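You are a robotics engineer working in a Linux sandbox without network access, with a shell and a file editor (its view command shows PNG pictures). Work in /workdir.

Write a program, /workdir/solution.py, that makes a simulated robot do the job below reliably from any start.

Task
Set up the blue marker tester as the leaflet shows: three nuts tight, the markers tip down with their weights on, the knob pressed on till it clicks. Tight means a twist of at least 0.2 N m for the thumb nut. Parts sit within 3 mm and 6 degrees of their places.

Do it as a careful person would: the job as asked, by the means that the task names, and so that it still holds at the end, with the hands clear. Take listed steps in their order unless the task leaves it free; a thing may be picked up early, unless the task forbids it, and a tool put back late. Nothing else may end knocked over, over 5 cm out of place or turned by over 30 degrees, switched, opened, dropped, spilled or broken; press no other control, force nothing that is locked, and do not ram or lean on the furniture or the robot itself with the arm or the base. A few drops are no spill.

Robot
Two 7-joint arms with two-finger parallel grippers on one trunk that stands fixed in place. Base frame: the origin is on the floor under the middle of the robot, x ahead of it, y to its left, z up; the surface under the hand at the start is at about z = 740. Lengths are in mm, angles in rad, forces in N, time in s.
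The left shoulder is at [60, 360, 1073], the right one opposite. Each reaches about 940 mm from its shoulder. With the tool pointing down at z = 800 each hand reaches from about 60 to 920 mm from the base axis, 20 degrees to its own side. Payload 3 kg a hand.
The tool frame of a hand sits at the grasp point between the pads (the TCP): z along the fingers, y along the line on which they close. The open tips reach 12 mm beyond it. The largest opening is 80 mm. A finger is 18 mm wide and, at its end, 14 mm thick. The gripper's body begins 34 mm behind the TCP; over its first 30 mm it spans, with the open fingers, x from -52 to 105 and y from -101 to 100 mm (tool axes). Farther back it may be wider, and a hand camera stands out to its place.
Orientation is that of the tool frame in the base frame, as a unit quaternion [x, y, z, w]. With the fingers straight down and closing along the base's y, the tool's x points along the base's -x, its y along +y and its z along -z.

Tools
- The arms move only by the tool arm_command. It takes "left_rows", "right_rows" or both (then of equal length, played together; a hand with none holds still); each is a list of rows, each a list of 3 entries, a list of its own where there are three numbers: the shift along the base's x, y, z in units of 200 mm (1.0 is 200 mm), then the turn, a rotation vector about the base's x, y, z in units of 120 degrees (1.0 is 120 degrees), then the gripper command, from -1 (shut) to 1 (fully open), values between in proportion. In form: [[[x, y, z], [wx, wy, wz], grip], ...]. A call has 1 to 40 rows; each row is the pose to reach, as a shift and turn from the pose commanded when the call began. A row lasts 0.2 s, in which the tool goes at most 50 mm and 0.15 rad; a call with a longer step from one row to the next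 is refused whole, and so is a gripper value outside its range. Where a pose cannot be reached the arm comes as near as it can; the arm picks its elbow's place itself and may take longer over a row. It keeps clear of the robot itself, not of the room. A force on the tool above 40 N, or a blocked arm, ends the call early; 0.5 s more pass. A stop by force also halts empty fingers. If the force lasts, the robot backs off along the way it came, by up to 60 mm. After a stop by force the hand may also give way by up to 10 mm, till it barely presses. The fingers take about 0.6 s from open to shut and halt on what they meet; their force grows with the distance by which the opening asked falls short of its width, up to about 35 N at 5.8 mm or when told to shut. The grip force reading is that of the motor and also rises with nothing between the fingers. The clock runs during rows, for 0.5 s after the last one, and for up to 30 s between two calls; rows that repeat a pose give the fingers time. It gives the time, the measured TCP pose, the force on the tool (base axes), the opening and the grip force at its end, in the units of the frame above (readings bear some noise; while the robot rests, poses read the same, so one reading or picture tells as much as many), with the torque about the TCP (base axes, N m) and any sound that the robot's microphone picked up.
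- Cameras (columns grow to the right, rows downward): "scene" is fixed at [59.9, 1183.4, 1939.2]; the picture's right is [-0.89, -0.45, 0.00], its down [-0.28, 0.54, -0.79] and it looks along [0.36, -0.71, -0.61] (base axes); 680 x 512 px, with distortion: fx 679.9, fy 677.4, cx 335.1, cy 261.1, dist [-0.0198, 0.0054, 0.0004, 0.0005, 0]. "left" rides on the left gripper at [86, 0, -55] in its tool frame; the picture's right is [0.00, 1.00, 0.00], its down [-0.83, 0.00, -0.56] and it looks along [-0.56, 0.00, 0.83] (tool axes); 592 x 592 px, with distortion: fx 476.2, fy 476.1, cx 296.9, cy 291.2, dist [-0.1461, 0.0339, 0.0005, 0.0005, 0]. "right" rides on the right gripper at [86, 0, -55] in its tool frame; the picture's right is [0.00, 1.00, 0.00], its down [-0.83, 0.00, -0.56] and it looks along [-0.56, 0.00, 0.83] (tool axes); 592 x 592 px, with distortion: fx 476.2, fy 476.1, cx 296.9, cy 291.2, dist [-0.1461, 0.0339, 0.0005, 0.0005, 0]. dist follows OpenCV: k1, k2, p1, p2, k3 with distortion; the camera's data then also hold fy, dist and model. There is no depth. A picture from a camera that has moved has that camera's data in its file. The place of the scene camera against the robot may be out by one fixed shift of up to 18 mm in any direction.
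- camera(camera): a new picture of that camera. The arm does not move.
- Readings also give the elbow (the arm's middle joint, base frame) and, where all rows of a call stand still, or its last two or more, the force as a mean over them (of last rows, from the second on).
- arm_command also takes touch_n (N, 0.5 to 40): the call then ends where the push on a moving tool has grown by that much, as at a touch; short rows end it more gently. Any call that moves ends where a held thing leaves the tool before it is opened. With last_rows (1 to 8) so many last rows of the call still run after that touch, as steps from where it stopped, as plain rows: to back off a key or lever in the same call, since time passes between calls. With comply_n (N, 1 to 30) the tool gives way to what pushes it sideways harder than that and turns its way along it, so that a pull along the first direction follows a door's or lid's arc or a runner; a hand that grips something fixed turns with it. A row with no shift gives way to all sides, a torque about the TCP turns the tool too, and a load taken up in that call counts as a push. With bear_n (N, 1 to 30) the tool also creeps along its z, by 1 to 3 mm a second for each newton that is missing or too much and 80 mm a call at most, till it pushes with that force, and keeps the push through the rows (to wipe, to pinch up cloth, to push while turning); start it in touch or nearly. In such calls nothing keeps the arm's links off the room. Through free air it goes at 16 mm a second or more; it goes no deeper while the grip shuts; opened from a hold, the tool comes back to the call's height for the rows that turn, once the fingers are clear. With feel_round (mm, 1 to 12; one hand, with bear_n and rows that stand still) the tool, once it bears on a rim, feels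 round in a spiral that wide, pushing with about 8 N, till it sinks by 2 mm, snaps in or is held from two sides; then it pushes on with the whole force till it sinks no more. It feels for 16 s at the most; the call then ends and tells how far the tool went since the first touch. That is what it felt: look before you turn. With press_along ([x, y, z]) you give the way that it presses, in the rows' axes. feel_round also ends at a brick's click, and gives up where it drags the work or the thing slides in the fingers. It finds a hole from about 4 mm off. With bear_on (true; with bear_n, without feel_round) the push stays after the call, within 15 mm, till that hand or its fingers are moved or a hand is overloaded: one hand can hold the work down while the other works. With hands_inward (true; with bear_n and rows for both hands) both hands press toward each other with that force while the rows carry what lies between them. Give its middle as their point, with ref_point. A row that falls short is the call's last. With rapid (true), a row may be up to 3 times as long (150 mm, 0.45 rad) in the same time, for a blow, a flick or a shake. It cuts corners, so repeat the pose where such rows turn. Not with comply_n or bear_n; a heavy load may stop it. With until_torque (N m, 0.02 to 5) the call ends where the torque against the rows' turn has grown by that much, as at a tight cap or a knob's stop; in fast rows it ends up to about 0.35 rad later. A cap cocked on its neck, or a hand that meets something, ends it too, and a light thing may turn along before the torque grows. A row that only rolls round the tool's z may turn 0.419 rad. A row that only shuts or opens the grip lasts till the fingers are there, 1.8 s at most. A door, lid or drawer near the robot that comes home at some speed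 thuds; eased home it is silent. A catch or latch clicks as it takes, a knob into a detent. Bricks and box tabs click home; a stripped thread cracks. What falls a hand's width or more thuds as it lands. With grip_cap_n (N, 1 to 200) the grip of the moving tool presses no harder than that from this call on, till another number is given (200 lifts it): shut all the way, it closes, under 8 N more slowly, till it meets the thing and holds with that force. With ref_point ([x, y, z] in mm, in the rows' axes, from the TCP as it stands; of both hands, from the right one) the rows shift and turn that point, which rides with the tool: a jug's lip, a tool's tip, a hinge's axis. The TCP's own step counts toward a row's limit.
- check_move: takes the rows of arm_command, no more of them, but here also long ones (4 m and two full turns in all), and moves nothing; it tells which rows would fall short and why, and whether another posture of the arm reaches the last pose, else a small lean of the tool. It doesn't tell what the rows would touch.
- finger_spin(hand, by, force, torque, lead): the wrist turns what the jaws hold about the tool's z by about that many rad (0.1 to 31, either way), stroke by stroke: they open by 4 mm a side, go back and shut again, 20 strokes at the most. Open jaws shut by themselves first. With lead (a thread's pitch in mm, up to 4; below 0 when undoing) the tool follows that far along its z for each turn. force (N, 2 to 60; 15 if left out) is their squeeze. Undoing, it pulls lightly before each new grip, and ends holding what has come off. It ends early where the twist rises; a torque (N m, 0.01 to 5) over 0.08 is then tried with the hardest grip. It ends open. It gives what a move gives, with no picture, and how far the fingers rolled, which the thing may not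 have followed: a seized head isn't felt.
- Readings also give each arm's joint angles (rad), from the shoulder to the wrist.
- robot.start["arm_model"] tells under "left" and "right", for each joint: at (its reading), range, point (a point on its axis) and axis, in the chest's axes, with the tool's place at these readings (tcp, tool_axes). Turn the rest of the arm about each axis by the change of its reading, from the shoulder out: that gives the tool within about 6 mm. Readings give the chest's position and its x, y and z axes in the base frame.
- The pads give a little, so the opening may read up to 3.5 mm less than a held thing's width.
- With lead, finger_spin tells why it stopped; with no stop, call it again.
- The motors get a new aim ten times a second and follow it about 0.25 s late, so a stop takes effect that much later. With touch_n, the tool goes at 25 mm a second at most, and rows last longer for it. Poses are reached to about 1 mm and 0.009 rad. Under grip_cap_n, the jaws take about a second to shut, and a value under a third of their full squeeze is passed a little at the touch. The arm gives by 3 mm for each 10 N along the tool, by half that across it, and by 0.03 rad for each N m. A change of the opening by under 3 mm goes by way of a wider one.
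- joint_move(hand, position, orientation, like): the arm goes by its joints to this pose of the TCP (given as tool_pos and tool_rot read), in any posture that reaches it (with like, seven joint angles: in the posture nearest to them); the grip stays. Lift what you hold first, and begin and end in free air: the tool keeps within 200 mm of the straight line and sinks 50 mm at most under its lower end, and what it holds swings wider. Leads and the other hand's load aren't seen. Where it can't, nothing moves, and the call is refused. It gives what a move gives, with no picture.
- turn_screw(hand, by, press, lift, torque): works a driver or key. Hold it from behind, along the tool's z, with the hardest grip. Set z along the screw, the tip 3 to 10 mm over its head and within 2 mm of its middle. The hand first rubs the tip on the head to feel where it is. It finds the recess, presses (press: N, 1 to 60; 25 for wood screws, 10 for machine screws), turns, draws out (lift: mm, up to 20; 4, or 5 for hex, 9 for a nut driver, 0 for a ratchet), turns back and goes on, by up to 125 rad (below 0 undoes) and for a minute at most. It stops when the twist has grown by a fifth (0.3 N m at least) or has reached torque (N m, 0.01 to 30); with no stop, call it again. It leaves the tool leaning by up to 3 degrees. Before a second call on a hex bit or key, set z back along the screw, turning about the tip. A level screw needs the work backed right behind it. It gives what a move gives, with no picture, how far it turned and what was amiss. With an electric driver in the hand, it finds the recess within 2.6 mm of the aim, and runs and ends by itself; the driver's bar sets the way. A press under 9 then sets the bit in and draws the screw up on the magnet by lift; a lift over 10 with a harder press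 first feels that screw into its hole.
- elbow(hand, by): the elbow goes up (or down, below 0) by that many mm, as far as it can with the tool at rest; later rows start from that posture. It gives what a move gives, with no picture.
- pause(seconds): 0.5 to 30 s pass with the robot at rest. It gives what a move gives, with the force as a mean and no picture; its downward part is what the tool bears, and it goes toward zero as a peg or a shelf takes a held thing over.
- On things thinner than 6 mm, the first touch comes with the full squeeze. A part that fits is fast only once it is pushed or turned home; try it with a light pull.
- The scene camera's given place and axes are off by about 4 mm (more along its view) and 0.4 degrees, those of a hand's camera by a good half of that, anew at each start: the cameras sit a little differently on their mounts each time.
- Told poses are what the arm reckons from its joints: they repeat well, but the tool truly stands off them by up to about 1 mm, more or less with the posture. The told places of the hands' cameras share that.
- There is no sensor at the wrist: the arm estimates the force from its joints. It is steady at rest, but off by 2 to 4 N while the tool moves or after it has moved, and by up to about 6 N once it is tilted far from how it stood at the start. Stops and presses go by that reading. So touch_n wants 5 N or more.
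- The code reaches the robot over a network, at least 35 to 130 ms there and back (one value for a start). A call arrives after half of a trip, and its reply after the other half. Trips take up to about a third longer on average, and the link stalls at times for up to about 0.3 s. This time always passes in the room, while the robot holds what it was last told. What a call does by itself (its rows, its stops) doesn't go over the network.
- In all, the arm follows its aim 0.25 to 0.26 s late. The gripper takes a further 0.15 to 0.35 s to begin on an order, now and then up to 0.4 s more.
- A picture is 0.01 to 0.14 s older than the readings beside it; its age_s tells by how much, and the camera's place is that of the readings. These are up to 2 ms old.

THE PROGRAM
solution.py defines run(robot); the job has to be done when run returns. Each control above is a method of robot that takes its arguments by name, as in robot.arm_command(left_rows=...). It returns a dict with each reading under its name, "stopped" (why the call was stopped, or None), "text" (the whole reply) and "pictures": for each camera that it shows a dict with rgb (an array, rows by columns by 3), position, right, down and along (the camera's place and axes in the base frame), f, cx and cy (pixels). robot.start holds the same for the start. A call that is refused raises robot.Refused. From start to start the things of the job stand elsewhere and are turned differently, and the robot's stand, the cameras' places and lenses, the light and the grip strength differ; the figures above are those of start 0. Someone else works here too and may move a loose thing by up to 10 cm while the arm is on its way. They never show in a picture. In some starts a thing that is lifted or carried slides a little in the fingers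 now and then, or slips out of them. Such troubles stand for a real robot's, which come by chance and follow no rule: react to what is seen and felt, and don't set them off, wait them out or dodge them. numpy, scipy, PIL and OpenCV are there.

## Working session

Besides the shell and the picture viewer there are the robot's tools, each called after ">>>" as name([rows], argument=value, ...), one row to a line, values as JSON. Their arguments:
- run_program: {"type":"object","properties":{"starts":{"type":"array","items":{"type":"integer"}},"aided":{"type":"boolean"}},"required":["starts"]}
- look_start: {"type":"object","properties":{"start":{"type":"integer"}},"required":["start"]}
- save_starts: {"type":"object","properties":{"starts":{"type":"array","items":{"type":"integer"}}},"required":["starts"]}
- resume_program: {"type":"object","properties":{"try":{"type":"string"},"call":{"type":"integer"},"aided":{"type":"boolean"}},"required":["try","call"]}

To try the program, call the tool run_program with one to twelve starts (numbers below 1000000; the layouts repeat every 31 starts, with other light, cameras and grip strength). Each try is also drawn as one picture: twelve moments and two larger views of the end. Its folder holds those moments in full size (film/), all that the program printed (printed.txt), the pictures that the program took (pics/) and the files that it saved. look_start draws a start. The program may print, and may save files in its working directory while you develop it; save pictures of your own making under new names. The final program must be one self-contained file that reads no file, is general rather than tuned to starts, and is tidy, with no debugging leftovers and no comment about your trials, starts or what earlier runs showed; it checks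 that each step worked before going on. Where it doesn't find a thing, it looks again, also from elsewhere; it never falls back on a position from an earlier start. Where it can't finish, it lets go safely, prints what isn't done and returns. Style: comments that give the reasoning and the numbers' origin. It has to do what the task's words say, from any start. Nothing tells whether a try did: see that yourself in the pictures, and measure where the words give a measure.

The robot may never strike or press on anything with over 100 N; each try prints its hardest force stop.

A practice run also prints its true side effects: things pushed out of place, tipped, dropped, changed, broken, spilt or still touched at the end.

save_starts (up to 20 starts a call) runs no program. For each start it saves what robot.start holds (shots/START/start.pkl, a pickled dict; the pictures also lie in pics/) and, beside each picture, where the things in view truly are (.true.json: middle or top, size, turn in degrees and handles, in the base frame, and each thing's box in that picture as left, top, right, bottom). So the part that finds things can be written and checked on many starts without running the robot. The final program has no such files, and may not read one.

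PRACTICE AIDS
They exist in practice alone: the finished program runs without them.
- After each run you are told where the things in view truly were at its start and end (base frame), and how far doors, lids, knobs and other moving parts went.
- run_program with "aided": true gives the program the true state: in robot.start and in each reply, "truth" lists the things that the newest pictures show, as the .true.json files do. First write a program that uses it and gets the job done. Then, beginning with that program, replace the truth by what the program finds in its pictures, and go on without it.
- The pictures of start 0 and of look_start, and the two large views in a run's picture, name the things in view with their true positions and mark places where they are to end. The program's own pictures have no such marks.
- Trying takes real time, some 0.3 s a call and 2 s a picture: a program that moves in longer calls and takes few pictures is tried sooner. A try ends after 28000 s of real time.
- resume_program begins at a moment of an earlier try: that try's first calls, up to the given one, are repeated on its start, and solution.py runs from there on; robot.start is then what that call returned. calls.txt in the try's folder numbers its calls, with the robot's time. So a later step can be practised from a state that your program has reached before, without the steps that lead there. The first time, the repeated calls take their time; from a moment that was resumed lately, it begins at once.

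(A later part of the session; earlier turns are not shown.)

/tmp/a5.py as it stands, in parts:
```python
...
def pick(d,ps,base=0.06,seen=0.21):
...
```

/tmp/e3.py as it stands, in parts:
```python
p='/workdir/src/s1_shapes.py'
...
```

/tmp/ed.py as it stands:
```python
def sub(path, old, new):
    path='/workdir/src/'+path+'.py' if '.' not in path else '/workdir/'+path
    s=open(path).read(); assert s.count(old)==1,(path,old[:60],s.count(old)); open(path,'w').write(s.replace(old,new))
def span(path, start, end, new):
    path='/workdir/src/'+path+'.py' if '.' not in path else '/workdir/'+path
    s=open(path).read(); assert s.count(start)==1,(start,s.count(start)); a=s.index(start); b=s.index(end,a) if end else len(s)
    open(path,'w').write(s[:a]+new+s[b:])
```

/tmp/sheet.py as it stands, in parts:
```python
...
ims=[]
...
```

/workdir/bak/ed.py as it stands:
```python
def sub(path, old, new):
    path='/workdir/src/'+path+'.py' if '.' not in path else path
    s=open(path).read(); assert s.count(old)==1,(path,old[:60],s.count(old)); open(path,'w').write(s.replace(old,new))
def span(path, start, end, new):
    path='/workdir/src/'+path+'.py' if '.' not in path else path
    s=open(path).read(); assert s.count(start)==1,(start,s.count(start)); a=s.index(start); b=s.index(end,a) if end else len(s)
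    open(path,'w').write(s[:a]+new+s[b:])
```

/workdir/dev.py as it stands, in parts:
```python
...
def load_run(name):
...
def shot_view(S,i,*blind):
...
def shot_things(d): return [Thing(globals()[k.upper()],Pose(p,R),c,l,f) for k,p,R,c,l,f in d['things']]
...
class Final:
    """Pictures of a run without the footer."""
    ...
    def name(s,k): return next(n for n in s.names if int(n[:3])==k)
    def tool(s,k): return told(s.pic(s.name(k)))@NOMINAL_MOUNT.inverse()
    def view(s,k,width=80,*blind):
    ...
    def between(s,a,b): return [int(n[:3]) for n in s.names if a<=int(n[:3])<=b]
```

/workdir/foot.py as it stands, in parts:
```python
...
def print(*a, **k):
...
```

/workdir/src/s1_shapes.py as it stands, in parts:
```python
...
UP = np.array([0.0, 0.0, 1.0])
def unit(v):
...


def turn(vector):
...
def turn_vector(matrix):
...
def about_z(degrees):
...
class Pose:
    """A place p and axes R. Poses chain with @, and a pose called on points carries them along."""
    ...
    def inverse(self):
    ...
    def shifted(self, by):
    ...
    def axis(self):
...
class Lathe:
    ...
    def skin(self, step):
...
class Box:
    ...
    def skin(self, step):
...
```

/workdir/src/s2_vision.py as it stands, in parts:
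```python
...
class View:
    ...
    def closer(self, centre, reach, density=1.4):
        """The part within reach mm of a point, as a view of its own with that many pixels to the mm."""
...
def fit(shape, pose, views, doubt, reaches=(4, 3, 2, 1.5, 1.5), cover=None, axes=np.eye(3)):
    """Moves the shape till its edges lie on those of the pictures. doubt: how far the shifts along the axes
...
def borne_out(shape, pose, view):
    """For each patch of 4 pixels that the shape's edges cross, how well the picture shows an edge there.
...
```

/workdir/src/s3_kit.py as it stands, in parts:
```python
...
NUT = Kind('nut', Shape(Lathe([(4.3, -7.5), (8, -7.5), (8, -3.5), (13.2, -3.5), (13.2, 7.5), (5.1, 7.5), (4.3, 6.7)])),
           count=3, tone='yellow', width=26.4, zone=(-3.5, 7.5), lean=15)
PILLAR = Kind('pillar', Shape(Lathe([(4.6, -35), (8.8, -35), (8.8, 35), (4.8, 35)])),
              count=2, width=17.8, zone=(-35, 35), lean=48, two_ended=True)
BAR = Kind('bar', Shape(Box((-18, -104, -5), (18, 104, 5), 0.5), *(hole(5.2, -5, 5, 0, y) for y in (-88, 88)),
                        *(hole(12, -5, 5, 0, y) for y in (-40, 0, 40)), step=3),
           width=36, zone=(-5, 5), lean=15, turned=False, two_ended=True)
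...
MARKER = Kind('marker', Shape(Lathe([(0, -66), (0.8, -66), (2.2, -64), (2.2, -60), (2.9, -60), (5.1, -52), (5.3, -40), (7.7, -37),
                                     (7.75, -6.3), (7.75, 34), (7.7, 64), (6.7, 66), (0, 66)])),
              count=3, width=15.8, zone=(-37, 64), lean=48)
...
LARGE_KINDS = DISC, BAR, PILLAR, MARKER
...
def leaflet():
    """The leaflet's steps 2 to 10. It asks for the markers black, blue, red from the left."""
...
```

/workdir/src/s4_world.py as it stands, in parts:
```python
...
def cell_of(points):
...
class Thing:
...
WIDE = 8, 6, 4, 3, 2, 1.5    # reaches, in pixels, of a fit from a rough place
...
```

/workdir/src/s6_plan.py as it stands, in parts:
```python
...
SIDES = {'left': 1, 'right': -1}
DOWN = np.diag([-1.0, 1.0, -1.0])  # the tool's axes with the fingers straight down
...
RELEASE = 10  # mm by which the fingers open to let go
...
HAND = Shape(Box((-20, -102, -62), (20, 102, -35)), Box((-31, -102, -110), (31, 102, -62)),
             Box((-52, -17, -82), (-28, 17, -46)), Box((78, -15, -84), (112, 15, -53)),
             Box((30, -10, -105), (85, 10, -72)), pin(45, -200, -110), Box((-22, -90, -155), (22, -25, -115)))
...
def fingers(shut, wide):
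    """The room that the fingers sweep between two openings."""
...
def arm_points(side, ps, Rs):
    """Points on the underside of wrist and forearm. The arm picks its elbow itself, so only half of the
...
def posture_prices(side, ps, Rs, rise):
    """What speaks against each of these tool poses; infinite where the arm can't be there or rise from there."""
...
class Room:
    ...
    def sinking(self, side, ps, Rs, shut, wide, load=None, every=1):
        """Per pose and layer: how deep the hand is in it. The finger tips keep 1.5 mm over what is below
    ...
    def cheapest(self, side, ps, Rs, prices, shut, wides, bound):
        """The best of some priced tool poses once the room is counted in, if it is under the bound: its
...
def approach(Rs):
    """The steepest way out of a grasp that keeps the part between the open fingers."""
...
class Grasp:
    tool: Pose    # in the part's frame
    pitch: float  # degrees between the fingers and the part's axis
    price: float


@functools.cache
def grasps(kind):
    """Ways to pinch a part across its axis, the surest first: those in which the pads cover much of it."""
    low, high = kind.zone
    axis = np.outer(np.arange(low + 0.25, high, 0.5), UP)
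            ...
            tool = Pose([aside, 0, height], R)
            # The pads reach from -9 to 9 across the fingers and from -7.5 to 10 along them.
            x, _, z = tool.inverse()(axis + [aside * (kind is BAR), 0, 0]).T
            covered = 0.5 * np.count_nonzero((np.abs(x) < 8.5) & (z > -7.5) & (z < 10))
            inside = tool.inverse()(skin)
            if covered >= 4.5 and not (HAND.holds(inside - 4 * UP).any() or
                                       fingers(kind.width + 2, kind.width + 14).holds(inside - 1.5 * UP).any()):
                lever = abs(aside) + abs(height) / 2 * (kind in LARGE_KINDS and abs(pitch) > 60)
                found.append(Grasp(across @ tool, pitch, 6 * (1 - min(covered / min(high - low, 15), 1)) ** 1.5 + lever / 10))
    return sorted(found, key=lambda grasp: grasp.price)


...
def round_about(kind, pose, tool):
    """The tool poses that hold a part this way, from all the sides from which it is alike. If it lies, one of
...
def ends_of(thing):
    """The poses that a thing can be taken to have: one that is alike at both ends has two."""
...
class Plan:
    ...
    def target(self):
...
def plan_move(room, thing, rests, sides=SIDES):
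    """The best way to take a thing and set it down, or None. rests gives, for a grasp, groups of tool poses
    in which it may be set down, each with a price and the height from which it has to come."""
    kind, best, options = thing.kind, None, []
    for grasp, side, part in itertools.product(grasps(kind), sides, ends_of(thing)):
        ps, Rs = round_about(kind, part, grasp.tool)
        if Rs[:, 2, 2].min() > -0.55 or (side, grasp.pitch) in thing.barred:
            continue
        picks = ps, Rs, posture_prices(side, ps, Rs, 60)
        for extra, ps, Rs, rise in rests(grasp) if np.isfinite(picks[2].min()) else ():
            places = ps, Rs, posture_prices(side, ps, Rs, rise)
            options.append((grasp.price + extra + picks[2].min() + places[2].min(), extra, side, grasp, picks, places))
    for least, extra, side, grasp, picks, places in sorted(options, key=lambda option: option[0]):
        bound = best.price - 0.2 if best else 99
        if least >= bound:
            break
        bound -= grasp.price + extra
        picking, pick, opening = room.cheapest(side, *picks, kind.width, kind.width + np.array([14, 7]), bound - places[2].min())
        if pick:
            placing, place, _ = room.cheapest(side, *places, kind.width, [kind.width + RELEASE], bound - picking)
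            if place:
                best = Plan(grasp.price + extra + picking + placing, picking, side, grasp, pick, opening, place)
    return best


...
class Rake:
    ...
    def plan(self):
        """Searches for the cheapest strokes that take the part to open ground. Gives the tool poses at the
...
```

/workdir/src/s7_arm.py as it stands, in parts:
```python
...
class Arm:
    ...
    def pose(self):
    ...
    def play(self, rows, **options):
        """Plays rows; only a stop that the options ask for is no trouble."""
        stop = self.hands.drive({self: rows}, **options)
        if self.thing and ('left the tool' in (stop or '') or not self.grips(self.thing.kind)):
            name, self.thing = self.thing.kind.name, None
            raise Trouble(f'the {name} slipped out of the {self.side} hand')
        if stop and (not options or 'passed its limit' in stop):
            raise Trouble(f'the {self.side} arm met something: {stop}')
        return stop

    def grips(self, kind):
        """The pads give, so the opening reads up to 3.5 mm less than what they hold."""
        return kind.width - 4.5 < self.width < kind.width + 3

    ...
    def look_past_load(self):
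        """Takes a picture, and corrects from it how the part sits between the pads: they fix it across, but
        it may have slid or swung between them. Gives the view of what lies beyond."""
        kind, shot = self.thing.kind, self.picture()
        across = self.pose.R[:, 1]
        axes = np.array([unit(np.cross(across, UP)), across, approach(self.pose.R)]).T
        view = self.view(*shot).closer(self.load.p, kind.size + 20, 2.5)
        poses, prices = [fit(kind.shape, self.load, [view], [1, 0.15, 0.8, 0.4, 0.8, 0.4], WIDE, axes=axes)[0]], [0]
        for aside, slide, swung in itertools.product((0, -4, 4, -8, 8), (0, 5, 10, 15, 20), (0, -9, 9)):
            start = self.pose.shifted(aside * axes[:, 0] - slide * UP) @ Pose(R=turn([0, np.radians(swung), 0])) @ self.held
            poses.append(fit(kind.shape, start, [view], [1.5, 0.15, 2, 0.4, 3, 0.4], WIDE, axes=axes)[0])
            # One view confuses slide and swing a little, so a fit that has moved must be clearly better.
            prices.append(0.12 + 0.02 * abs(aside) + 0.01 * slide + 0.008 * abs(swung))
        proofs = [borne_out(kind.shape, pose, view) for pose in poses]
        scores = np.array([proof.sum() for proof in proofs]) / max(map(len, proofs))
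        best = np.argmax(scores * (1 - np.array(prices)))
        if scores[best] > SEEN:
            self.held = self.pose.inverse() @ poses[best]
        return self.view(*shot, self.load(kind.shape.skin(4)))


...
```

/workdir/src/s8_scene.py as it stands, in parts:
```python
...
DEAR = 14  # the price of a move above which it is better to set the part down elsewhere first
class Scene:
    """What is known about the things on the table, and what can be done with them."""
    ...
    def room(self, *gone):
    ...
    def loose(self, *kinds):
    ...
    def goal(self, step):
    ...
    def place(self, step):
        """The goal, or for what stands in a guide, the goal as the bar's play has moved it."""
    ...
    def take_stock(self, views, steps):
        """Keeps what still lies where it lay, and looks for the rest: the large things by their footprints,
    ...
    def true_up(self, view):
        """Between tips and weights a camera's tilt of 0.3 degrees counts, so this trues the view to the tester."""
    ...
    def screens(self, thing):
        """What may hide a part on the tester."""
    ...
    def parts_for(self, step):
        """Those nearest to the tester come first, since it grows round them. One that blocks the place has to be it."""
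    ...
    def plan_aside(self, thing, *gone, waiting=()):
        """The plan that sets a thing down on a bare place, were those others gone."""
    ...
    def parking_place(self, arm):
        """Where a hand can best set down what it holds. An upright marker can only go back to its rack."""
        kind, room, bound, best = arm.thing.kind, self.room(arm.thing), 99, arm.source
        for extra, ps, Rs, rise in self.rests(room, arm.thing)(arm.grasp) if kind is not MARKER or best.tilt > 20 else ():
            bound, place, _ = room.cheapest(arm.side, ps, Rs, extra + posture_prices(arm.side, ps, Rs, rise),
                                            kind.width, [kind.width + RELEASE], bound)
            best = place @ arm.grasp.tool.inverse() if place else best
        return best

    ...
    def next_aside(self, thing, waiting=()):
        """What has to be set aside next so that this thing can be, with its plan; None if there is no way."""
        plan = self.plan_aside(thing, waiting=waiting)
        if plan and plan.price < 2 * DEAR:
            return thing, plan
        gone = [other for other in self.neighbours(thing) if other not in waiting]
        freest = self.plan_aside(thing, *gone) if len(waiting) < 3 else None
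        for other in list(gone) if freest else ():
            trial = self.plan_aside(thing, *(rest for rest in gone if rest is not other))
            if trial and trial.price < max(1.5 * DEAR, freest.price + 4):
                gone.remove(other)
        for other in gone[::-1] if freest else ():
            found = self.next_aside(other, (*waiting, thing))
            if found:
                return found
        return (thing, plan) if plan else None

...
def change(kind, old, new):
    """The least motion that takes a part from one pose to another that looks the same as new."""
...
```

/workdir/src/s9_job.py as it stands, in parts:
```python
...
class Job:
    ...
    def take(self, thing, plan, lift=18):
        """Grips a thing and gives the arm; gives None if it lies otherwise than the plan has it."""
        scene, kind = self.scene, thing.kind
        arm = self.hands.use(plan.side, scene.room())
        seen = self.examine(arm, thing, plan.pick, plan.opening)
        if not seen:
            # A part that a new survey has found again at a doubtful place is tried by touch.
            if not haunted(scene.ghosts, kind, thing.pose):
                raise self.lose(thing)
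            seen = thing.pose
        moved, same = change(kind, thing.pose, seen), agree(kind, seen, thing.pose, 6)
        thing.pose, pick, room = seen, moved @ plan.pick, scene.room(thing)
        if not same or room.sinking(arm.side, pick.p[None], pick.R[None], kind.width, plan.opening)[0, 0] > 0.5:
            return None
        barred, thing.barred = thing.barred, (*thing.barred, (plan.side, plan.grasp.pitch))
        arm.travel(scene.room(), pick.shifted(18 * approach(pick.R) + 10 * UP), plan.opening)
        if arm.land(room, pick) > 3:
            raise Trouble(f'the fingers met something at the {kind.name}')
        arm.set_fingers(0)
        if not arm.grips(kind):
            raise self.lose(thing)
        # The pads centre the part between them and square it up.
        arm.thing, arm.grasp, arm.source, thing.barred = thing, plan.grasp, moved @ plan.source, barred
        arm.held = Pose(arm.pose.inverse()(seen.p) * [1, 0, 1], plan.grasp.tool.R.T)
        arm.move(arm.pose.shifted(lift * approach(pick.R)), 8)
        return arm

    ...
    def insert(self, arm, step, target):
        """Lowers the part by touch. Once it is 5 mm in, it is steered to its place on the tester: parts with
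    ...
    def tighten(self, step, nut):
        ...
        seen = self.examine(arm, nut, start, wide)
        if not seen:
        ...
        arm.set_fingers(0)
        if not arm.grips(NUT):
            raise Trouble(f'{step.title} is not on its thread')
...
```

```bash
cd /workdir; export OMP_NUM_THREADS=1; cat > /tmp/e4.py <<'EOF'
exec(open('/tmp/ed.py').read())
sub('s6_plan','''    price: float


@functools.cache
def grasps(kind):
    """Ways to pinch a part across its axis, the surest first: those in which the pads cover much of it."""''','''    price: float
    width: float  # between the pads


@functools.cache
def grasps(kind):
    """Ways to pinch a part, the surest first: those across its axis in which the pads cover much of it."""''')
sub('s6_plan','''                found.append(Grasp(across @ tool, pitch, 6 * (1 - min(covered / min(high - low, 15), 1)) ** 1.5 + lever / 10))
''','''                price = 6 * (1 - min(covered / min(high - low, 15), 1)) ** 1.5 + lever / 10
                found.append(Grasp(across @ tool, pitch, price, kind.width))
    if kind is PILLAR:
        # One that lies in a gap leaves no room at its sides, but the fingers just span its length.
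        R = turn([0, np.pi / 2, 0]) @ DOWN @ about_z(90)
        found += [Grasp(Pose(R @ [aside, 0, -over], R), 90, 2 + (over + abs(aside)) / 2, high - low)
                  for aside, over in itertools.product((0, -4, 4), (5.2, 8.5, 12))]
''')
sub('s6_plan','''        picking, pick, opening = room.cheapest(side, *picks, kind.width, kind.width + np.array([14, 7]), bound - places[2].min())''',
'''        picking, pick, opening = room.cheapest(side, *picks, grasp.width, grasp.width + np.array([14, 7]), bound - places[2].min())''')
sub('s6_plan','''*places, kind.width, [kind.width + RELEASE], bound - picking)''','''*places, grasp.width, [grasp.width + RELEASE], bound - picking)''')
sub('s7_arm','not self.grips(self.thing.kind))','not self.grips(self.grasp.width))')
sub('s7_arm','def grips(self, kind):','def grips(self, width):')
sub('s7_arm','return kind.width - 4.5 < self.width < kind.width + 3','return width - 4.5 < self.width < width + 3')
sub('s8_scene','kind.width, [kind.width + RELEASE], bound)','arm.grasp.width, [arm.grasp.width + RELEASE], bound)')
sub('s9_job','pick.R[None], kind.width, plan.opening)','pick.R[None], plan.grasp.width, plan.opening)')
sub('s9_job','if not arm.grips(kind):','if not arm.grips(plan.grasp.width):')
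sub('s9_job','arm.grips(NUT):','arm.grips(NUT.width):')
EOF
python /tmp/e4.py; cat > /tmp/p299.py <<'EOF'
import sys; sys.path.insert(0,'/workdir')
from dev import *
def load(run):
    th,g=pickle.load(open(f'/tmp/{run}.pkl','rb'))
    sc=Scene(); sc.things=[Thing(globals()[k.upper()],Pose(p,R),c,l,f) for k,p,R,c,l,f in th]; sc.tester=sc.things[0]; sc.ground=g
    return sc
def advance(sc,n):
    steps=leaflet()
    for st in steps[:n]:
        t=sc.parts_for(st)[0]; t.pose=sc.goal(st); t.fitted=t.lodged=True; st.thing=t
    return steps
def pt(p): return 'None' if not p else f'{p.side} price {p.price:.1f} picking {p.picking:.1f} w{p.grasp.width} pitch {p.grasp.pitch} at {p.grasp.tool.p} open {p.opening:.0f} pick {p.pick.p} lean {180 - p.pick.tilt:.0f} yaw {p.pick.yaw + 180:.0f} place {p.place.p} lean {180 - p.place.tilt:.0f} target tilt {p.target.tilt:.0f}'
if __name__=='__main__':
    run='048_start299'; F=Final(run); sc=load(run); steps=advance(sc,4)
    b=sc.loose(BAR)[0]; b.pose=Pose([497,200,745],about_z(-45))
    ks=F.between(219,236)
    sc.take_stock([F.view(k) for h in SIDES for k in ks if F.name(k).endswith(h)],steps[4:6])
    for t in sc.loose(PILLAR,BAR,MARKER): print(t.kind.name,t.pose.p,t.pose.axis)
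    pickle.dump(([(t.kind.name,t.pose.p,t.pose.R,t.colour,t.lodged,t.fitted) for t in sc.things],sc.ground),open(f'/tmp/299b.pkl','wb'))
    P=[t for t in sc.loose(PILLAR) if t.rolls][0]; Q=[t for t in sc.loose(PILLAR) if not t.rolls][0]
    for tag in 'ab':
        t0=time.time(); print(pt(sc.plan_aside(P))); f=sc.next_aside(P); print(f and (f[0].kind.name,pt(f[1])),time.time()-t0)
        Q.pose=sc.goal(steps[4]); Q.fitted=True
EOF
python /tmp/p299.py
```

```text
bar [497. 200. 745.] [0. 0. 1.]
pillar [768.16 115.97 785.  ] [ 0. -0.  1.]
marker [816.57 115.99 820.  ] [-0.02 -0.    1.  ]
marker [818.05  68.66 820.  ] [-0.   -0.03  1.  ]
marker [818.21  22.86 820.  ] [ 0.   -0.03  1.  ]
pillar [781.46  69.65 758.65] [ 0.25  0.97 -0.  ]
None
None 9.858340740203857
None
None 9.813500165939331
```

```bash
cd /workdir; export OMP_NUM_THREADS=1; cat > /tmp/q299.py <<'EOF'
import sys; sys.path.insert(0,'/tmp')
from p299 import *
sc=load('299b'); steps=leaflet()
P=[t for t in sc.loose(PILLAR) if t.rolls][0]; Q=[t for t in sc.loose(PILLAR) if not t.rolls][0]
Q.pose=sc.goal(steps[4]); Q.fitted=True
room=sc.room(P)
for side in SIDES:
  for yaw in (0,-8,8,-15,15):
    best=(99,)
    for aside,over,wide in itertools.product((0,-4,4),(5.2,8.5,12),(78,)):
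        R = turn([0, np.pi / 2, 0]) @ DOWN @ about_z(90+yaw)
        for part in ends_of(P):
            ps,Rs=round_about(PILLAR,part,Pose(R@[aside,0,-over],R))
            pr=posture_prices(side,ps,Rs,60); ok=np.isfinite(pr)
            if not ok.any(): continue
            ps,Rs,pr=ps[ok],Rs[ok],pr[ok]
            sk=room.sinking(side,ps,Rs,70,wide)[:,0]; i=np.argmin(np.maximum(sk,0)+pr/100)
            if sk[i]<best[0]:
                cl=[fingers(70,wide).skin(4.6)@Rs[i].T+ps[i],HAND.skin(9)@Rs[i].T+ps[i],arm_points(side,ps[i:i+1],Rs[i:i+1])[0]]
                d=[room.layers[cell_of(c)][:,k]-c[:,2] for c,k in zip(cl,(0,1,0))]
                best=(round(sk[i],1),aside,over,round(pr[i],1),round(180-Pose(ps[i],Rs[i]).tilt),[(round(x.max(),1),c[np.argmax(x)].round()) for x,c in zip(d,cl)])
    print(side,yaw,best)
EOF
python /tmp/q299.py | sed 's/np.float64//g; s/array//g'; python /tmp/sheet.py 048_start299 232 236 480
```

```text
left 0 ((5.6), -4, 12, (7.5), 53, [((4.1), ([765.,  28., 752.])), ((0.5), ([708., 106., 750.])), ((-8.7), ([517., 114., 777.]))])
left -8 ((0.6), 4, 12, (1.5), 23, [((-0.9), ([776., 123., 751.])), ((-23.9), ([653., 102., 774.])), ((-116.2), ([623., 126., 866.]))])
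left 8 ((32.4), 4, 12, (8.7), 53, [((30.9), ([800., 114., 767.])), ((-2.1), ([716., 111., 758.])), ((-27.9), ([507., 113., 796.]))])
left -15 ((2.1), -4, 12, (2.8), 30, [((0.6), ([779., 122., 749.])), ((-10.8), ([656.,  89., 761.])), ((-93.9), ([620., 116., 850.]))])
left 15 ((37.4), 4, 12, (5.3), 45, [((33.2), ([800., 115., 765.])), ((33.4), ([662., 117., 723.])), ((-48.0), ([507., 104., 816.]))])
right 0 ((5.6), -4, 12, (6.1), 53, [((4.1), ([765.,  28., 752.])), ((0.5), ([708., 106., 750.])), ((-60.2), ([507., 106., 828.]))])
right -8 ((0.6), 4, 12, (2.0), 23, [((-0.9), ([776., 123., 751.])), ((-23.9), ([653., 102., 774.])), ((-130.1), ([633.,  34., 880.]))])
right 8 ((32.4), 4, 12, (6.7), 53, [((30.9), ([800., 114., 767.])), ((-2.1), ([716., 111., 758.])), ((-65.6), ([512., 105., 834.]))])
right -15 ((2.1), -4, 12, (2.9), 30, [((0.6), ([779., 122., 749.])), ((-10.8), ([656.,  89., 761.])), ((-117.8), ([622.,  34., 868.]))])
right 15 ((33.1), -4, 12, (7.1), 53, [((31.6), ([800., 119., 766.])), ((3.2), ([712., 111., 753.])), ((-60.3), ([508., 107., 828.]))])
```

View /tmp/g.png

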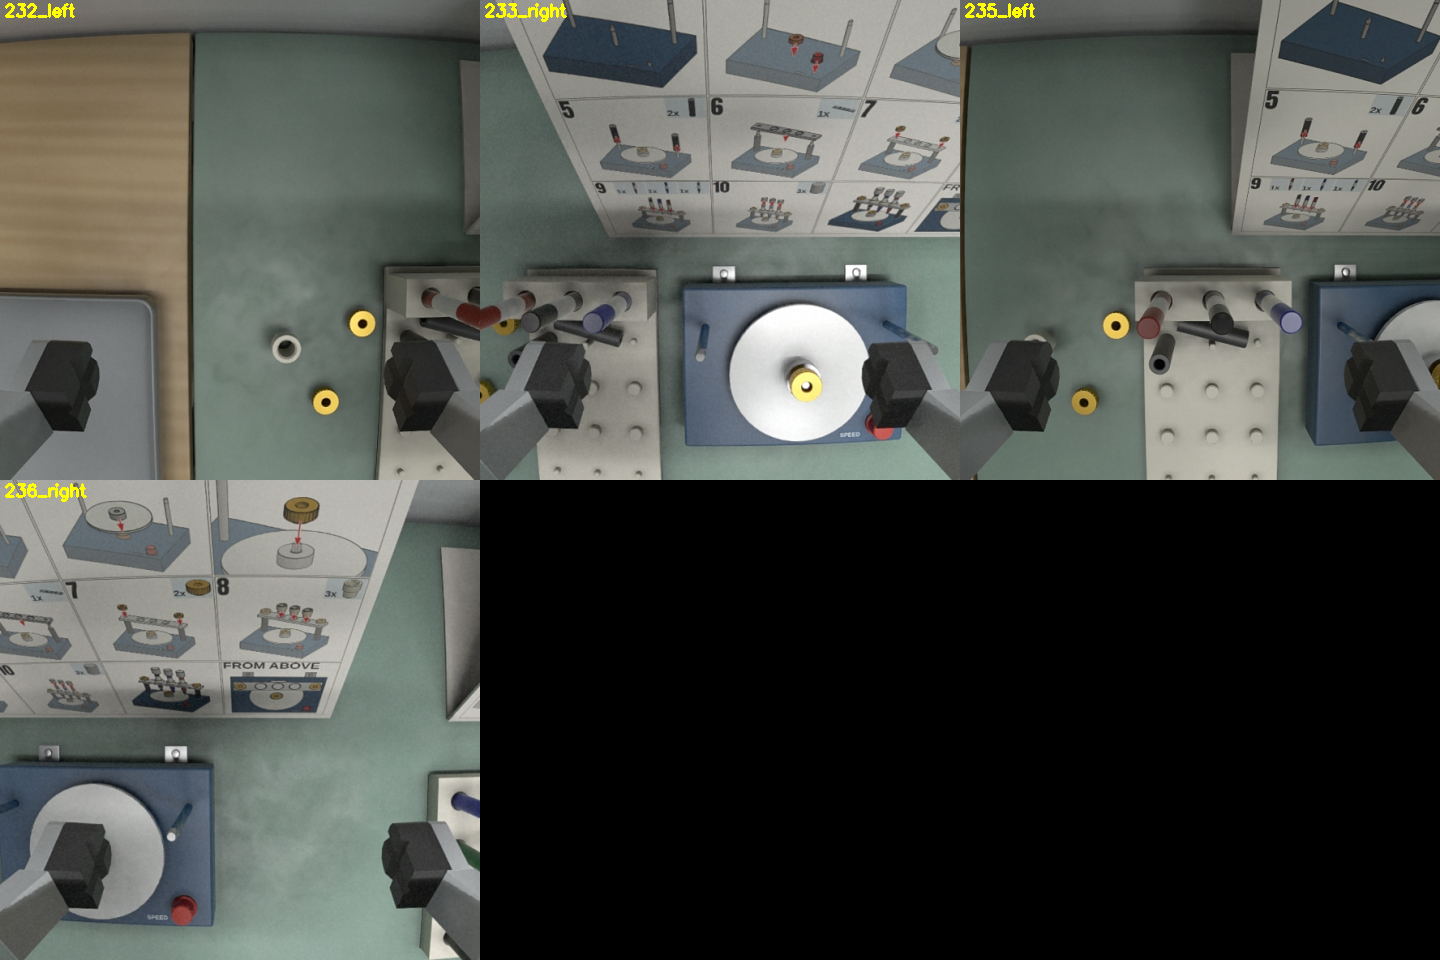

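```bash
cd /workdir; export OMP_NUM_THREADS=1; cat > /tmp/e5.py <<'EOF'
exec(open('/tmp/ed.py').read())
span('s6_plan','        # One that lies in a gap leaves','    return sorted(found, key=lambda grasp','''        # One that lies in a gap leaves no room at its sides, but the fingers just span its length. They
        # may come a little askew, and with only 4 mm of the pads on its ends.
        for askew, aside, over in itertools.product((0, -7, 7, -12, 12), (0, -4, 4), (5.2, 9, 13.5)):
            R = turn([0, np.pi / 2, 0]) @ DOWN @ about_z(90 + askew)
            found.append(Grasp(Pose(R @ [aside, 0, -over], R), 90, 2 + (over + abs(aside) + abs(askew)) / 2, high - low))
''')
EOF
python /tmp/e5.py; python /tmp/p299.py | tail -4
cat > /tmp/r299.py <<'EOF'
import sys; sys.path.insert(0,'/tmp')
from p299 import *
# pillar lying at many places in the channel and on the board
sc=load('299b'); steps=leaflet()
P=[t for t in sc.loose(PILLAR) if t.rolls][0]; Q=[t for t in sc.loose(PILLAR) if not t.rolls][0]
Q.pose=sc.goal(steps[4]); Q.fitted=True
for x,y,yaw in [(781,70,90),(791,70,90),(786,45,95),(786,100,85),(783,70,103),(781,47,78),(743,70,90),(743,47,20),(765,47,0),(760,93,5),(770,-15,0)]:
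    P.pose=Pose([x,y,759 if y>0 else 749],about_z(yaw)@turn([0,np.pi/2,0])); t0=time.time()
    print(x,y,yaw,pt(sc.plan_aside(P))[:75],round(time.time()-t0,1))
EOF
python /tmp/r299.py
```

```text
None
('pillar', 'left price 2.8 picking 1.2 w17.8 pitch -10 at [ 0.    0.   25.18] open 32 pick [768.17 115.97 810.18] lean 10 yaw 315 place [464.   -72.   800.18] lean 10 target tilt 0') 23.110569953918457
right price 42.0 picking 8.6 w70 pitch 90 at [13.5  0.   0. ] open 77 pick [774.93  71.36 770.34] lean 30 yaw 353 place [464.  -72.  762.3] lean 0 target tilt 90
('marker', 'left price 14.9 picking 7.5 w15.8 pitch -55 at [-9.09  0.   58.26] open 30 pick [808.84  68.36 878.24] lean 55 yaw 350 place [546.26  48.   756.84] lean 35 target tilt 90') 18.722201347351074
781 70 90 right price 34.8 picking 5.1 w70 pitch 90 at [ 9. -4.  0.] open 84 pick [77 1.8
791 70 90 right price 41.1 picking 11.1 w70 pitch 90 at [13.5  0.   0. ] open 84 pick 1.8
786 45 95 right price 38.9 picking 5.5 w70 pitch 90 at [13.5  0.   0. ] open 84 pick  1.7
786 100 85 left price 48.4 picking 14.4 w70 pitch 90 at [13.5  0.   0. ] open 77 pick  2.4
783 70 103 right price 38.8 picking 5.4 w70 pitch 90 at [13.5  0.   0. ] open 84 pick  1.9
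781 47 78 right price 36.4 picking 4.4 w70 pitch 90 at [13.5  4.   0. ] open 84 pick  2.0
743 70 90 left price 27.7 picking 1.1 w70 pitch 90 at [5.2 0.  0. ] open 84 pick [743 1.4
743 47 20 None 5.0
765 47 0 right price 19.9 picking 4.3 w17.8 pitch -55 at [-8.09  0.   29.26] open 32 1.7
760 93 5 right price 14.9 picking 4.7 w17.8 pitch -47 at [-8.01  0.   18.57] open 32 1.2
770 -15 0 None 3.9
```

```bash
cd /workdir; export OMP_NUM_THREADS=1; cat > /tmp/e6.py <<'EOF'
exec(open('/tmp/ed.py').read())
sub('s8_scene','''        if plan and plan.price < 2 * DEAR:
''','''        if plan and (plan.price < 2 * DEAR or thing.rolls and plan.picking < DEAR):
''')
EOF
python /tmp/e6.py; cat > /tmp/l1.py <<'EOF'
import sys; sys.path.insert(0,'/workdir')
from dev import *
def variant(kind,tool,held,v0,mode):
    load=tool@held; across=tool.R[:,1]
    axes=np.array([unit(np.cross(across,UP)),across,approach(tool.R)]).T
    view=v0.closer(load.p,kind.size+20,2.5)
    poses,prices=[fit(kind.shape,load,[view],[1,0.15,0.8,0.4,0.8,0.4],WIDE,axes=axes)[0]],[0]
    lever=np.linalg.norm(held.p)
    doubt=[1.5,0.15,2,0.4,3,0.4] if mode<2 else [1.5,0.15+lever/70,2,1.5,3,1.5]
    if mode>=1:
        poses.append(fit(kind.shape,load,[view],[3,0.15+lever/70,3,2,3,2],(20,14,*WIDE),axes=axes)[0]); prices.append(0.06)
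    for aside,slide,swung in itertools.product((0,-4,4,-8,8),(0,5,10,15,20),(0,-9,9)):
        start=tool.shifted(aside*axes[:,0]-slide*UP)@Pose(R=turn([0,np.radians(swung),0]))@held
        poses.append(fit(kind.shape,start,[view],doubt,WIDE,axes=axes)[0]); prices.append(0.12+0.02*abs(aside)+0.01*slide+0.008*abs(swung))
    proofs=[borne_out(kind.shape,p,view) for p in poses]
    scores=np.array([p.sum() for p in proofs])/max(map(len,proofs))
    b=np.argmax(scores*(1-np.array(prices)))
    return b,scores[b],tool.inverse()@poses[b],scores[0]
def desc(kind,h):
    g=h.inverse(); return f'p{np.degrees(np.arctan2(h.axis[0],-h.axis[2])):.1f} s{np.degrees(h.axis[1]):.1f} end{np.round(h(kind.bottom*UP),1)}'
if __name__=='__main__':
  F=Final('048_start306')
  for k in (429,431,442):
    for pitch,a,h in ((-31,-8,59),(-40,-8,59),(-31,-8,50)):
        held=Pose([a,0,h],turn([0,np.radians(pitch),0])@DOWN).inverse()
        out=[variant(MARKER,F.tool(k),held,F.view(k,15),m) for m in range(3)]
        print(k,pitch,h,' | '.join(f'{b} {s:.2f} {desc(MARKER,hh)}' for b,s,hh,_ in out))
EOF
time python /tmp/l1.py
```

```text
429 -31 59 3 0.25 p-41.6 s0.2 end[75.4 -0.2 99.3] | 1 0.63 p-32.2 s-1.2 end[ 57.5   2.7 112.3] | 1 0.61 p-32.2 s-1.2 end[ 57.5   2.7 112.3]
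429 -40 59 0 0.23 p-40.0 s0.1 end[ 74.2  -0.1 101. ] | 1 0.25 p-42.5 s-0.6 end[75.3  1.5 99.6] | 3 0.58 p-31.4 s-1.3 end[ 57.4   2.7 111.6]
429 -31 50 6 0.28 p-39.4 s0.1 end[ 72.   -0.1 100.8] | 1 0.53 p-31.2 s-1.4 end[ 57.7   2.8 110. ] | 1 0.54 p-31.2 s-1.4 end[ 57.7   2.8 110. ]
431 -31 59 18 0.26 p-41.5 s-0.1 end[77.8  0.1 96.7] | 1 0.66 p-32.1 s-1.2 end[ 57.3   2.7 112.4] | 1 0.66 p-32.1 s-1.2 end[ 57.3   2.7 112.4]
431 -40 59 16 0.28 p-41.6 s-0.1 end[77.8  0.1 96.7] | 1 0.32 p-42.0 s-0.5 end[75.7  1.  99. ] | 3 0.60 p-31.4 s-1.2 end[ 57.3   2.7 111.7]
431 -31 50 3 0.25 p-38.2 s0.0 end[66.   0.  94.6] | 1 0.60 p-31.3 s-1.2 end[ 57.2   2.6 111.6] | 1 0.60 p-31.3 s-1.2 end[ 57.2   2.6 111.6]
442 -31 59 1 0.16 p-33.0 s-0.0 end[ 58.4   0.  109.5] | 1 0.63 p-32.4 s-2.0 end[ 56.6   4.5 110.6] | 1 0.63 p-32.4 s-2.0 end[ 56.6   4.5 110.6]
442 -40 59 3 0.24 p-48.8 s0.0 end[87.7  0.  86.2] | 1 0.31 p-41.7 s-1.0 end[74.7  2.2 97.5] | 3 0.61 p-32.3 s-2.0 end[ 56.7   4.5 110.5]
442 -31 50 6 0.19 p-39.8 s-0.0 end[72.6 -0.  98.5] | 1 0.63 p-32.2 s-2.1 end[ 56.6   4.5 110.5] | 1 0.63 p-32.2 s-2.1 end[ 56.6   4.5 110.5]
real	0m33.904s
user	0m33.427s
sys	0m0.338s
```

```bash
cd /workdir; export OMP_NUM_THREADS=1; cat > /tmp/l2.py <<'EOF'
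import sys,re; sys.path.insert(0,'/tmp')
from l1 import *
for run in sys.argv[1:]:
    S=load_run(run); L=open(f'/workdir/runs/{run}/log.txt').read()
    calls={int(c) for c in re.findall(r'c(\d+)\] look_past_load',L)}
    for i,d in enumerate(S['shots']):
        if d['call'] not in calls or not d['held']: continue
        kind=globals()[d['things'][d['held'][0]][0].upper()]
        if kind not in LARGE_KINDS: continue
        held=Pose(*d['held'][1:]); v=shot_view(S,i)
        (b0,s0,h0,t0),(b2,s2,h2,_)=[variant(kind,d['tool'],held,v,m) for m in (0,2)]
        diff=np.linalg.norm(h0(kind.bottom*UP)-h2(kind.bottom*UP)); ang=np.degrees(np.linalg.norm(turn_vector(change(kind,h0,h2).R)))
        print(run[-3:],d['call'],kind.name,f'old {b0} {s0:.2f} new {b2} {s2:.2f} diff {diff:.1f} ang {ang:.1f}', 'X '+desc(kind,held)+' > '+desc(kind,h0)+' > '+desc(kind,h2) if diff>0.7 or ang>1 else '',flush=True)
EOF
(timeout 280 python /tmp/l2.py 046_start250 046_start256 046_start259 046_start263 046_start267 045_start239 045_start230 > /tmp/la.txt 2>&1 &); timeout 280 python /tmp/l2.py 046_start251 046_start258 046_start260 046_start265 046_start269 046_start274 045_start242 > /tmp/lb.txt 2>&1; sleep 5; cat /tmp/la.txt /tmp/lb.txt | wc -l;  cat /tmp/la.txt /tmp/lb.txt | grep X | cut -c1-230;  cat /tmp/la.txt /tmp/lb.txt | awk '{k=$3; n[k]++; if($8!=0)m[k]++; if(!(k in lo)||$9<lo[k])lo[k]=$9} END{for(k in n)print k,n[k],m[k],lo[k]}'
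```

```text
217
256 57 marker old 0 0.39 new 1 0.47 diff 0.9 ang 0.5 X p37.0 s0.0 end[-75.1   0.   99.6] > p37.0 s-0.0 end[-75.2  -0.1  99.5] > p37.0 s0.4 end[-74.9  -1.   99.4]
256 485 marker old 0 0.34 new 1 0.50 diff 0.7 ang 0.4 X p-6.0 s0.0 end[ 11.    0.  106.4] > p-6.1 s0.2 end[ 11.5  -0.4 106.5] > p-6.4 s0.5 end[ 11.9  -1.  106.6]
256 527 marker old 1 0.42 new 1 0.57 diff 0.8 ang 0.3 X p-20.0 s0.0 end[ 43.2   0.  116.6] > p-20.6 s0.1 end[ 43.2  -0.2 117.8] > p-20.4 s0.4 end[ 42.9  -0.9 117.9]
263 94 marker old 0 0.46 new 1 0.53 diff 1.2 ang 0.2 X p37.0 s0.0 end[-75.9   0.   99.7] > p36.9 s-0.0 end[-75.3   0.   99.7] > p37.1 s-0.1 end[-74.6   0.2  98.8]
263 375 pillar old 0 0.49 new 1 0.57 diff 0.9 ang 0.7 X p-6.0 s0.0 end[ 6.6  0.  59.5] > p-6.0 s0.1 end[ 6.6 -0.1 59.4] > p-6.4 s0.7 end[ 6.1 -0.6 60. ]
267 118 marker old 0 0.49 new 1 0.51 diff 0.9 ang 0.1 X p37.0 s-0.2 end[-74.5   0.3  99.7] > p37.3 s-0.2 end[-74.9   0.4  99.7] > p37.2 s-0.4 end[-75.4   0.6 100.4]
267 130 marker old 0 0.49 new 1 0.54 diff 1.4 ang 0.3 X p37.5 s-0.3 end[-75.    0.5  99.7] > p37.6 s-0.2 end[-75.5   0.4  99.7] > p37.2 s-0.1 end[-76.1   0.3 100.9]
239 546 marker old 0 0.40 new 1 0.46 diff 0.8 ang 0.3 X p-25.0 s0.0 end[45.7  0.  99.1] > p-25.2 s-0.0 end[45.3  0.1 98.7] > p-25.2 s-0.3 end[45.6  0.6 98.1]
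239 566 marker old 0 0.48 new 1 0.63 diff 0.8 ang 0.6 X p-31.0 s0.0 end[ 63.8   0.  104.3] > p-31.1 s-0.1 end[ 63.5   0.3 104.3] > p-31.6 s-0.5 end[ 63.5   0.9 104.8]
230 129 marker old 0 0.53 new 1 0.56 diff 0.8 ang 0.2 X p37.0 s0.0 end[-74.4   0.   99.5] > p37.0 s0.0 end[-74.1  -0.1  99.4] > p37.2 s0.1 end[-73.6  -0.3  98.7]
230 272 pillar old 0 0.39 new 1 0.51 diff 1.3 ang 1.2 X p10.0 s0.0 end[-11.9   0.   62.9] > p10.5 s0.1 end[-12.2  -0.1  63.4] > p10.8 s-1.1 end[-12.8   1.1  63.4]
230 511 marker old 0 0.37 new 1 0.46 diff 0.9 ang 0.3 X p-10.0 s0.0 end[ 18.6   0.  106. ] > p-9.7 s0.2 end[ 18.   -0.3 106.2] > p-10.0 s0.3 end[ 17.6  -0.7 106.9]
230 530 marker old 0 0.36 new 1 0.43 diff 0.8 ang 0.3 X p-6.0 s0.0 end[ 10.6   0.  103. ] > p-5.6 s-0.2 end[  9.9   0.3 103.2] > p-5.8 s-0.5 end[  9.7   0.8 103.7]
251 402 marker old 0 0.41 new 1 0.52 diff 0.8 ang 0.5 X p-15.0 s0.0 end[ 28.9   0.  109. ] > p-14.9 s-0.2 end[ 28.6   0.4 109. ] > p-15.0 s-0.7 end[ 28.6   1.1 109.1]
258 393 marker old 0 0.35 new 1 0.59 diff 0.9 ang 0.7 X p-31.0 s0.0 end[ 62.8   0.  103.6] > p-31.1 s-0.1 end[ 62.5   0.2 103.5] > p-31.7 s-0.5 end[ 62.7   1.1 103.7]
260 30 marker old 0 0.38 new 1 0.44 diff 1.6 ang 0.3 X p37.0 s0.0 end[-75.    0.  100.8] > p36.5 s0.1 end[-74.6  -0.2 100.7] > p36.8 s0.2 end[-73.6  -0.4  99.4]
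260 36 marker old 0 0.45 new 1 0.47 diff 1.2 ang 0.3 X p36.5 s0.1 end[-74.6  -0.2 100.7] > p36.5 s0.1 end[-74.4  -0.2 100.6] > p36.8 s0.1 end[-73.7  -0.1  99.5]
260 250 bar old 0 0.40 new 1 0.44 diff 1.3 ang 0.2 X p-3.0 s0.0 end[ 1.1  0.  13.7] > p-3.3 s0.0 end[ 0.8 -0.  14. ] > p-3.3 s-0.1 end[-0.3 -0.  14.7]
260 478 marker old 0 0.36 new 1 0.45 diff 1.0 ang 0.5 X p-15.0 s0.0 end[ 27.5   0.  104.1] > p-14.9 s0.0 end[ 26.7  -0.1 103.9] > p-14.8 s0.6 end[ 26.9  -1.1 103.6]
265 56 marker old 0 0.50 new 1 0.54 diff 1.2 ang 0.1 X p37.0 s0.0 end[-74.9   0.   99.7] > p37.0 s-0.1 end[-74.9   0.1  99.4] > p37.2 s-0.0 end[-74.2   0.   98.5]
265 64 marker old 0 0.42 new 1 0.49 diff 1.0 ang 0.4 X p37.0 s-0.1 end[-74.7   0.   99.3] > p37.0 s-0.0 end[-74.5  -0.1  99.3] > p37.1 s0.4 end[-74.2  -1.   98.8]
265 66 marker old 0 0.51 new 1 0.56 diff 0.9 ang 0.4 X p37.0 s-0.0 end[-74.5  -0.1  99.3] > p37.0 s0.1 end[-74.4  -0.4  99.2] > p37.1 s0.4 end[-74.   -1.   98.6]
265 72 marker old 0 0.33 new 1 0.55 diff 1.9 ang 1.0 X p37.0 s0.1 end[-74.4  -0.4  99.2] > p37.0 s0.1 end[-74.4  -0.4  99.1] > p37.1 s1.0 end[-74.2  -2.2  98.7]
265 74 marker old 0 0.39 new 1 0.54 diff 1.5 ang 0.8 X p37.0 s0.1 end[-74.4  -0.4  99.1] > p37.0 s0.1 end[-74.4  -0.5  99.1] > p37.1 s0.9 end[-74.   -1.9  98.6]
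269 58 marker old 0 0.50 new 1 0.55 diff 0.9 ang 0.2 X p37.0 s0.0 end[-75.7   0.  100.3] > p37.2 s-0.1 end[-76.2   0.3 100. ] > p37.1 s-0.3 end[-76.7   0.6 100.7]
274 59 marker old 0 0.41 new 1 0.46 diff 1.0 ang 0.3 X p37.0 s0.0 end[-75.1   0.   99.2] > p37.0 s0.0 end[-74.8  -0.   99.2] > p37.2 s-0.0 end[-74.3  -0.   98.4]
242 136 marker old 0 0.54 new 1 0.59 diff 1.4 ang 0.1 X p37.4 s0.3 end[-74.9  -0.5  99.2] > p37.4 s0.3 end[-74.7  -0.6  99.1] > p37.5 s0.3 end[-73.9  -0.5  98.1]
pillar 30 6 0.47
marker 159 42 0.38
disc 14  0.50
bar 14 1 0.40
```

```bash
cd /workdir; export OMP_NUM_THREADS=1; cat > /tmp/e7.py <<'EOF'
exec(open('/tmp/ed.py').read())
span('s7_arm','        for aside, slide, swung in itertools.product((0, -4','        proofs = [','''        # A large part that is held by the pads' corners sits up to 2 degrees askew, which takes its middle sideways.
        sideways, askew = (0.15 + np.linalg.norm(self.held.p) / 70, 1.5) if kind in LARGE_KINDS else (0.15, 0.4)
        if kind in LARGE_KINDS:
            poses.append(fit(kind.shape, self.load, [view], [3, sideways, 3, 2, 3, 2], (20, 14, *WIDE), axes=axes)[0])
            prices.append(0.12)
        for aside, slide, swung in itertools.product((0, -4, 4, -8, 8), (0, 5, 10, 15, 20), (0, -9, 9)):
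            start = self.pose.shifted(aside * axes[:, 0] - slide * UP) @ Pose(R=turn([0, np.radians(swung), 0])) @ self.held
            poses.append(fit(kind.shape, start, [view], [1.5, sideways, 2, askew, 3, askew], WIDE, axes=axes)[0])
            # One view confuses slide and swing a little, so a fit that has moved must be clearly better.
            prices.append(0.12 + 0.02 * abs(aside) + 0.01 * slide + 0.008 * abs(swung))
''')
EOF
python /tmp/e7.py; cat > /tmp/t1.py <<'EOF'
import sys,re; sys.path.insert(0,'/tmp')
from p299 import *
def measure(sc,step,view,marker):
    sc.true_up(view); place=sc.place(step)
    tip=fit(MARKER.shape, place, [view.closer(place(MARKER.bottom * UP), 30, 2.5)], [1.5, 1.5, 0.1, 0.3, 0.3, 0], WIDE, sc.screens(marker))[1]
    p,s=fit(MARKER.shape,place,[view.closer(place.p,MARKER.size+20,2.2)],[1.5,1.5,0.5,1.5,1.5,0],(12,*WIDE),sc.screens(marker))
    return round(tip,2),round(s,2),round(np.linalg.norm(p.p-place.p),1),round(p.tilt,1)
out=[]
for run in sys.argv[1:]:
    if run.startswith('048'):
        F=Final(run); sc=load(run); steps=advance(sc,14); m=sc.parts_for(steps[14])[0]
        print('bad',measure(sc,steps[14],F.view(449,15),m)); continue
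    S=load_run(run); L=open(f'/workdir/runs/{run}/log.txt').read()
    calls={int(c) for c in re.findall(r'c(\d+)\] sight_tip',L)}; last=-9
    for i,d in enumerate(S['shots']):
        if d['call'] not in calls or not d['held']: continue
        if d['call']-last<3: last=d['call']; continue
        last=d['call']
        sc=Scene(); sc.things=shot_things(d); sc.tester=sc.things[0]; sc.ground=S['ground']; m=sc.things[d['held'][0]]
        step=min(leaflet()[12:15],key=lambda s:np.linalg.norm((sc.goal(s).p-d['tool'].p)[:2]))
        out.append((*measure(sc,step,shot_view(S,i),m),run[-3:],d['call']))
a=np.array([o[:4] for o in out]); print(len(a),np.percentile(a,[0,5,50,95,100],axis=0))
print(sorted(out,key=lambda o:o[1])[:5]); print(sorted(out)[:6])
EOF
(python /tmp/t1.py $(ls runs | grep 045_ | grep -v 243) > /tmp/ta.txt 2>&1 &); python /tmp/t1.py 048_start306 $(ls runs | grep 046_ | grep -v 254) | sed 's/np.float64//g'; sleep 4; sed 's/np.float64//g' /tmp/ta.txt
```

```text
bad ((0.02), (0.16), (0.9), (1.1))
40 [[0.37 0.47 0.1  0.1 ]
 [0.39 0.5  0.2  0.1 ]
 [0.47 0.58 0.6  0.4 ]
 [0.57 0.66 1.3  1.31]
 [0.59 0.67 1.9  1.7 ]]
[((0.41), (0.47), (0.4), (0.2), '258', 380), ((0.39), (0.49), (0.9), (0.2), '260', 461), ((0.4), (0.5), (0.4), (0.4), '260', 482), ((0.44), (0.51), (1.3), (0.5), '256', 531), ((0.43), (0.51), (0.3), (0.3), '260', 505)]
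[((0.37), (0.57), (0.6), (1.5), '267', 783), ((0.38), (0.55), (0.7), (0.8), '267', 608), ((0.39), (0.49), (0.9), (0.2), '260', 461), ((0.4), (0.5), (0.4), (0.4), '260', 482), ((0.41), (0.47), (0.4), (0.2), '258', 380), ((0.41), (0.52), (0.2), (0.2), '258', 362)]
37 [[0.38 0.44 0.1  0.  ]
 [0.39 0.48 0.2  0.1 ]
 [0.47 0.58 0.6  0.3 ]
 [0.59 0.66 1.22 2.  ]
 [0.71 0.68 1.5  3.  ]]
[((0.41), (0.44), (1.2), (3.0), '222', 433), ((0.38), (0.46), (0.3), (0.0), '217', 351), ((0.39), (0.49), (0.9), (0.1), '239', 520), ((0.48), (0.5), (0.8), (0.1), '217', 397), ((0.39), (0.5), (1.5), (2.0), '222', 369)]
[((0.38), (0.46), (0.3), (0.0), '217', 351), ((0.38), (0.53), (0.5), (0.2), '222', 411), ((0.39), (0.49), (0.9), (0.1), '239', 520), ((0.39), (0.5), (1.5), (2.0), '222', 369), ((0.4), (0.51), (0.7), (0.5), '246', 392), ((0.41), (0.44), (1.2), (3.0), '222', 433)]
```

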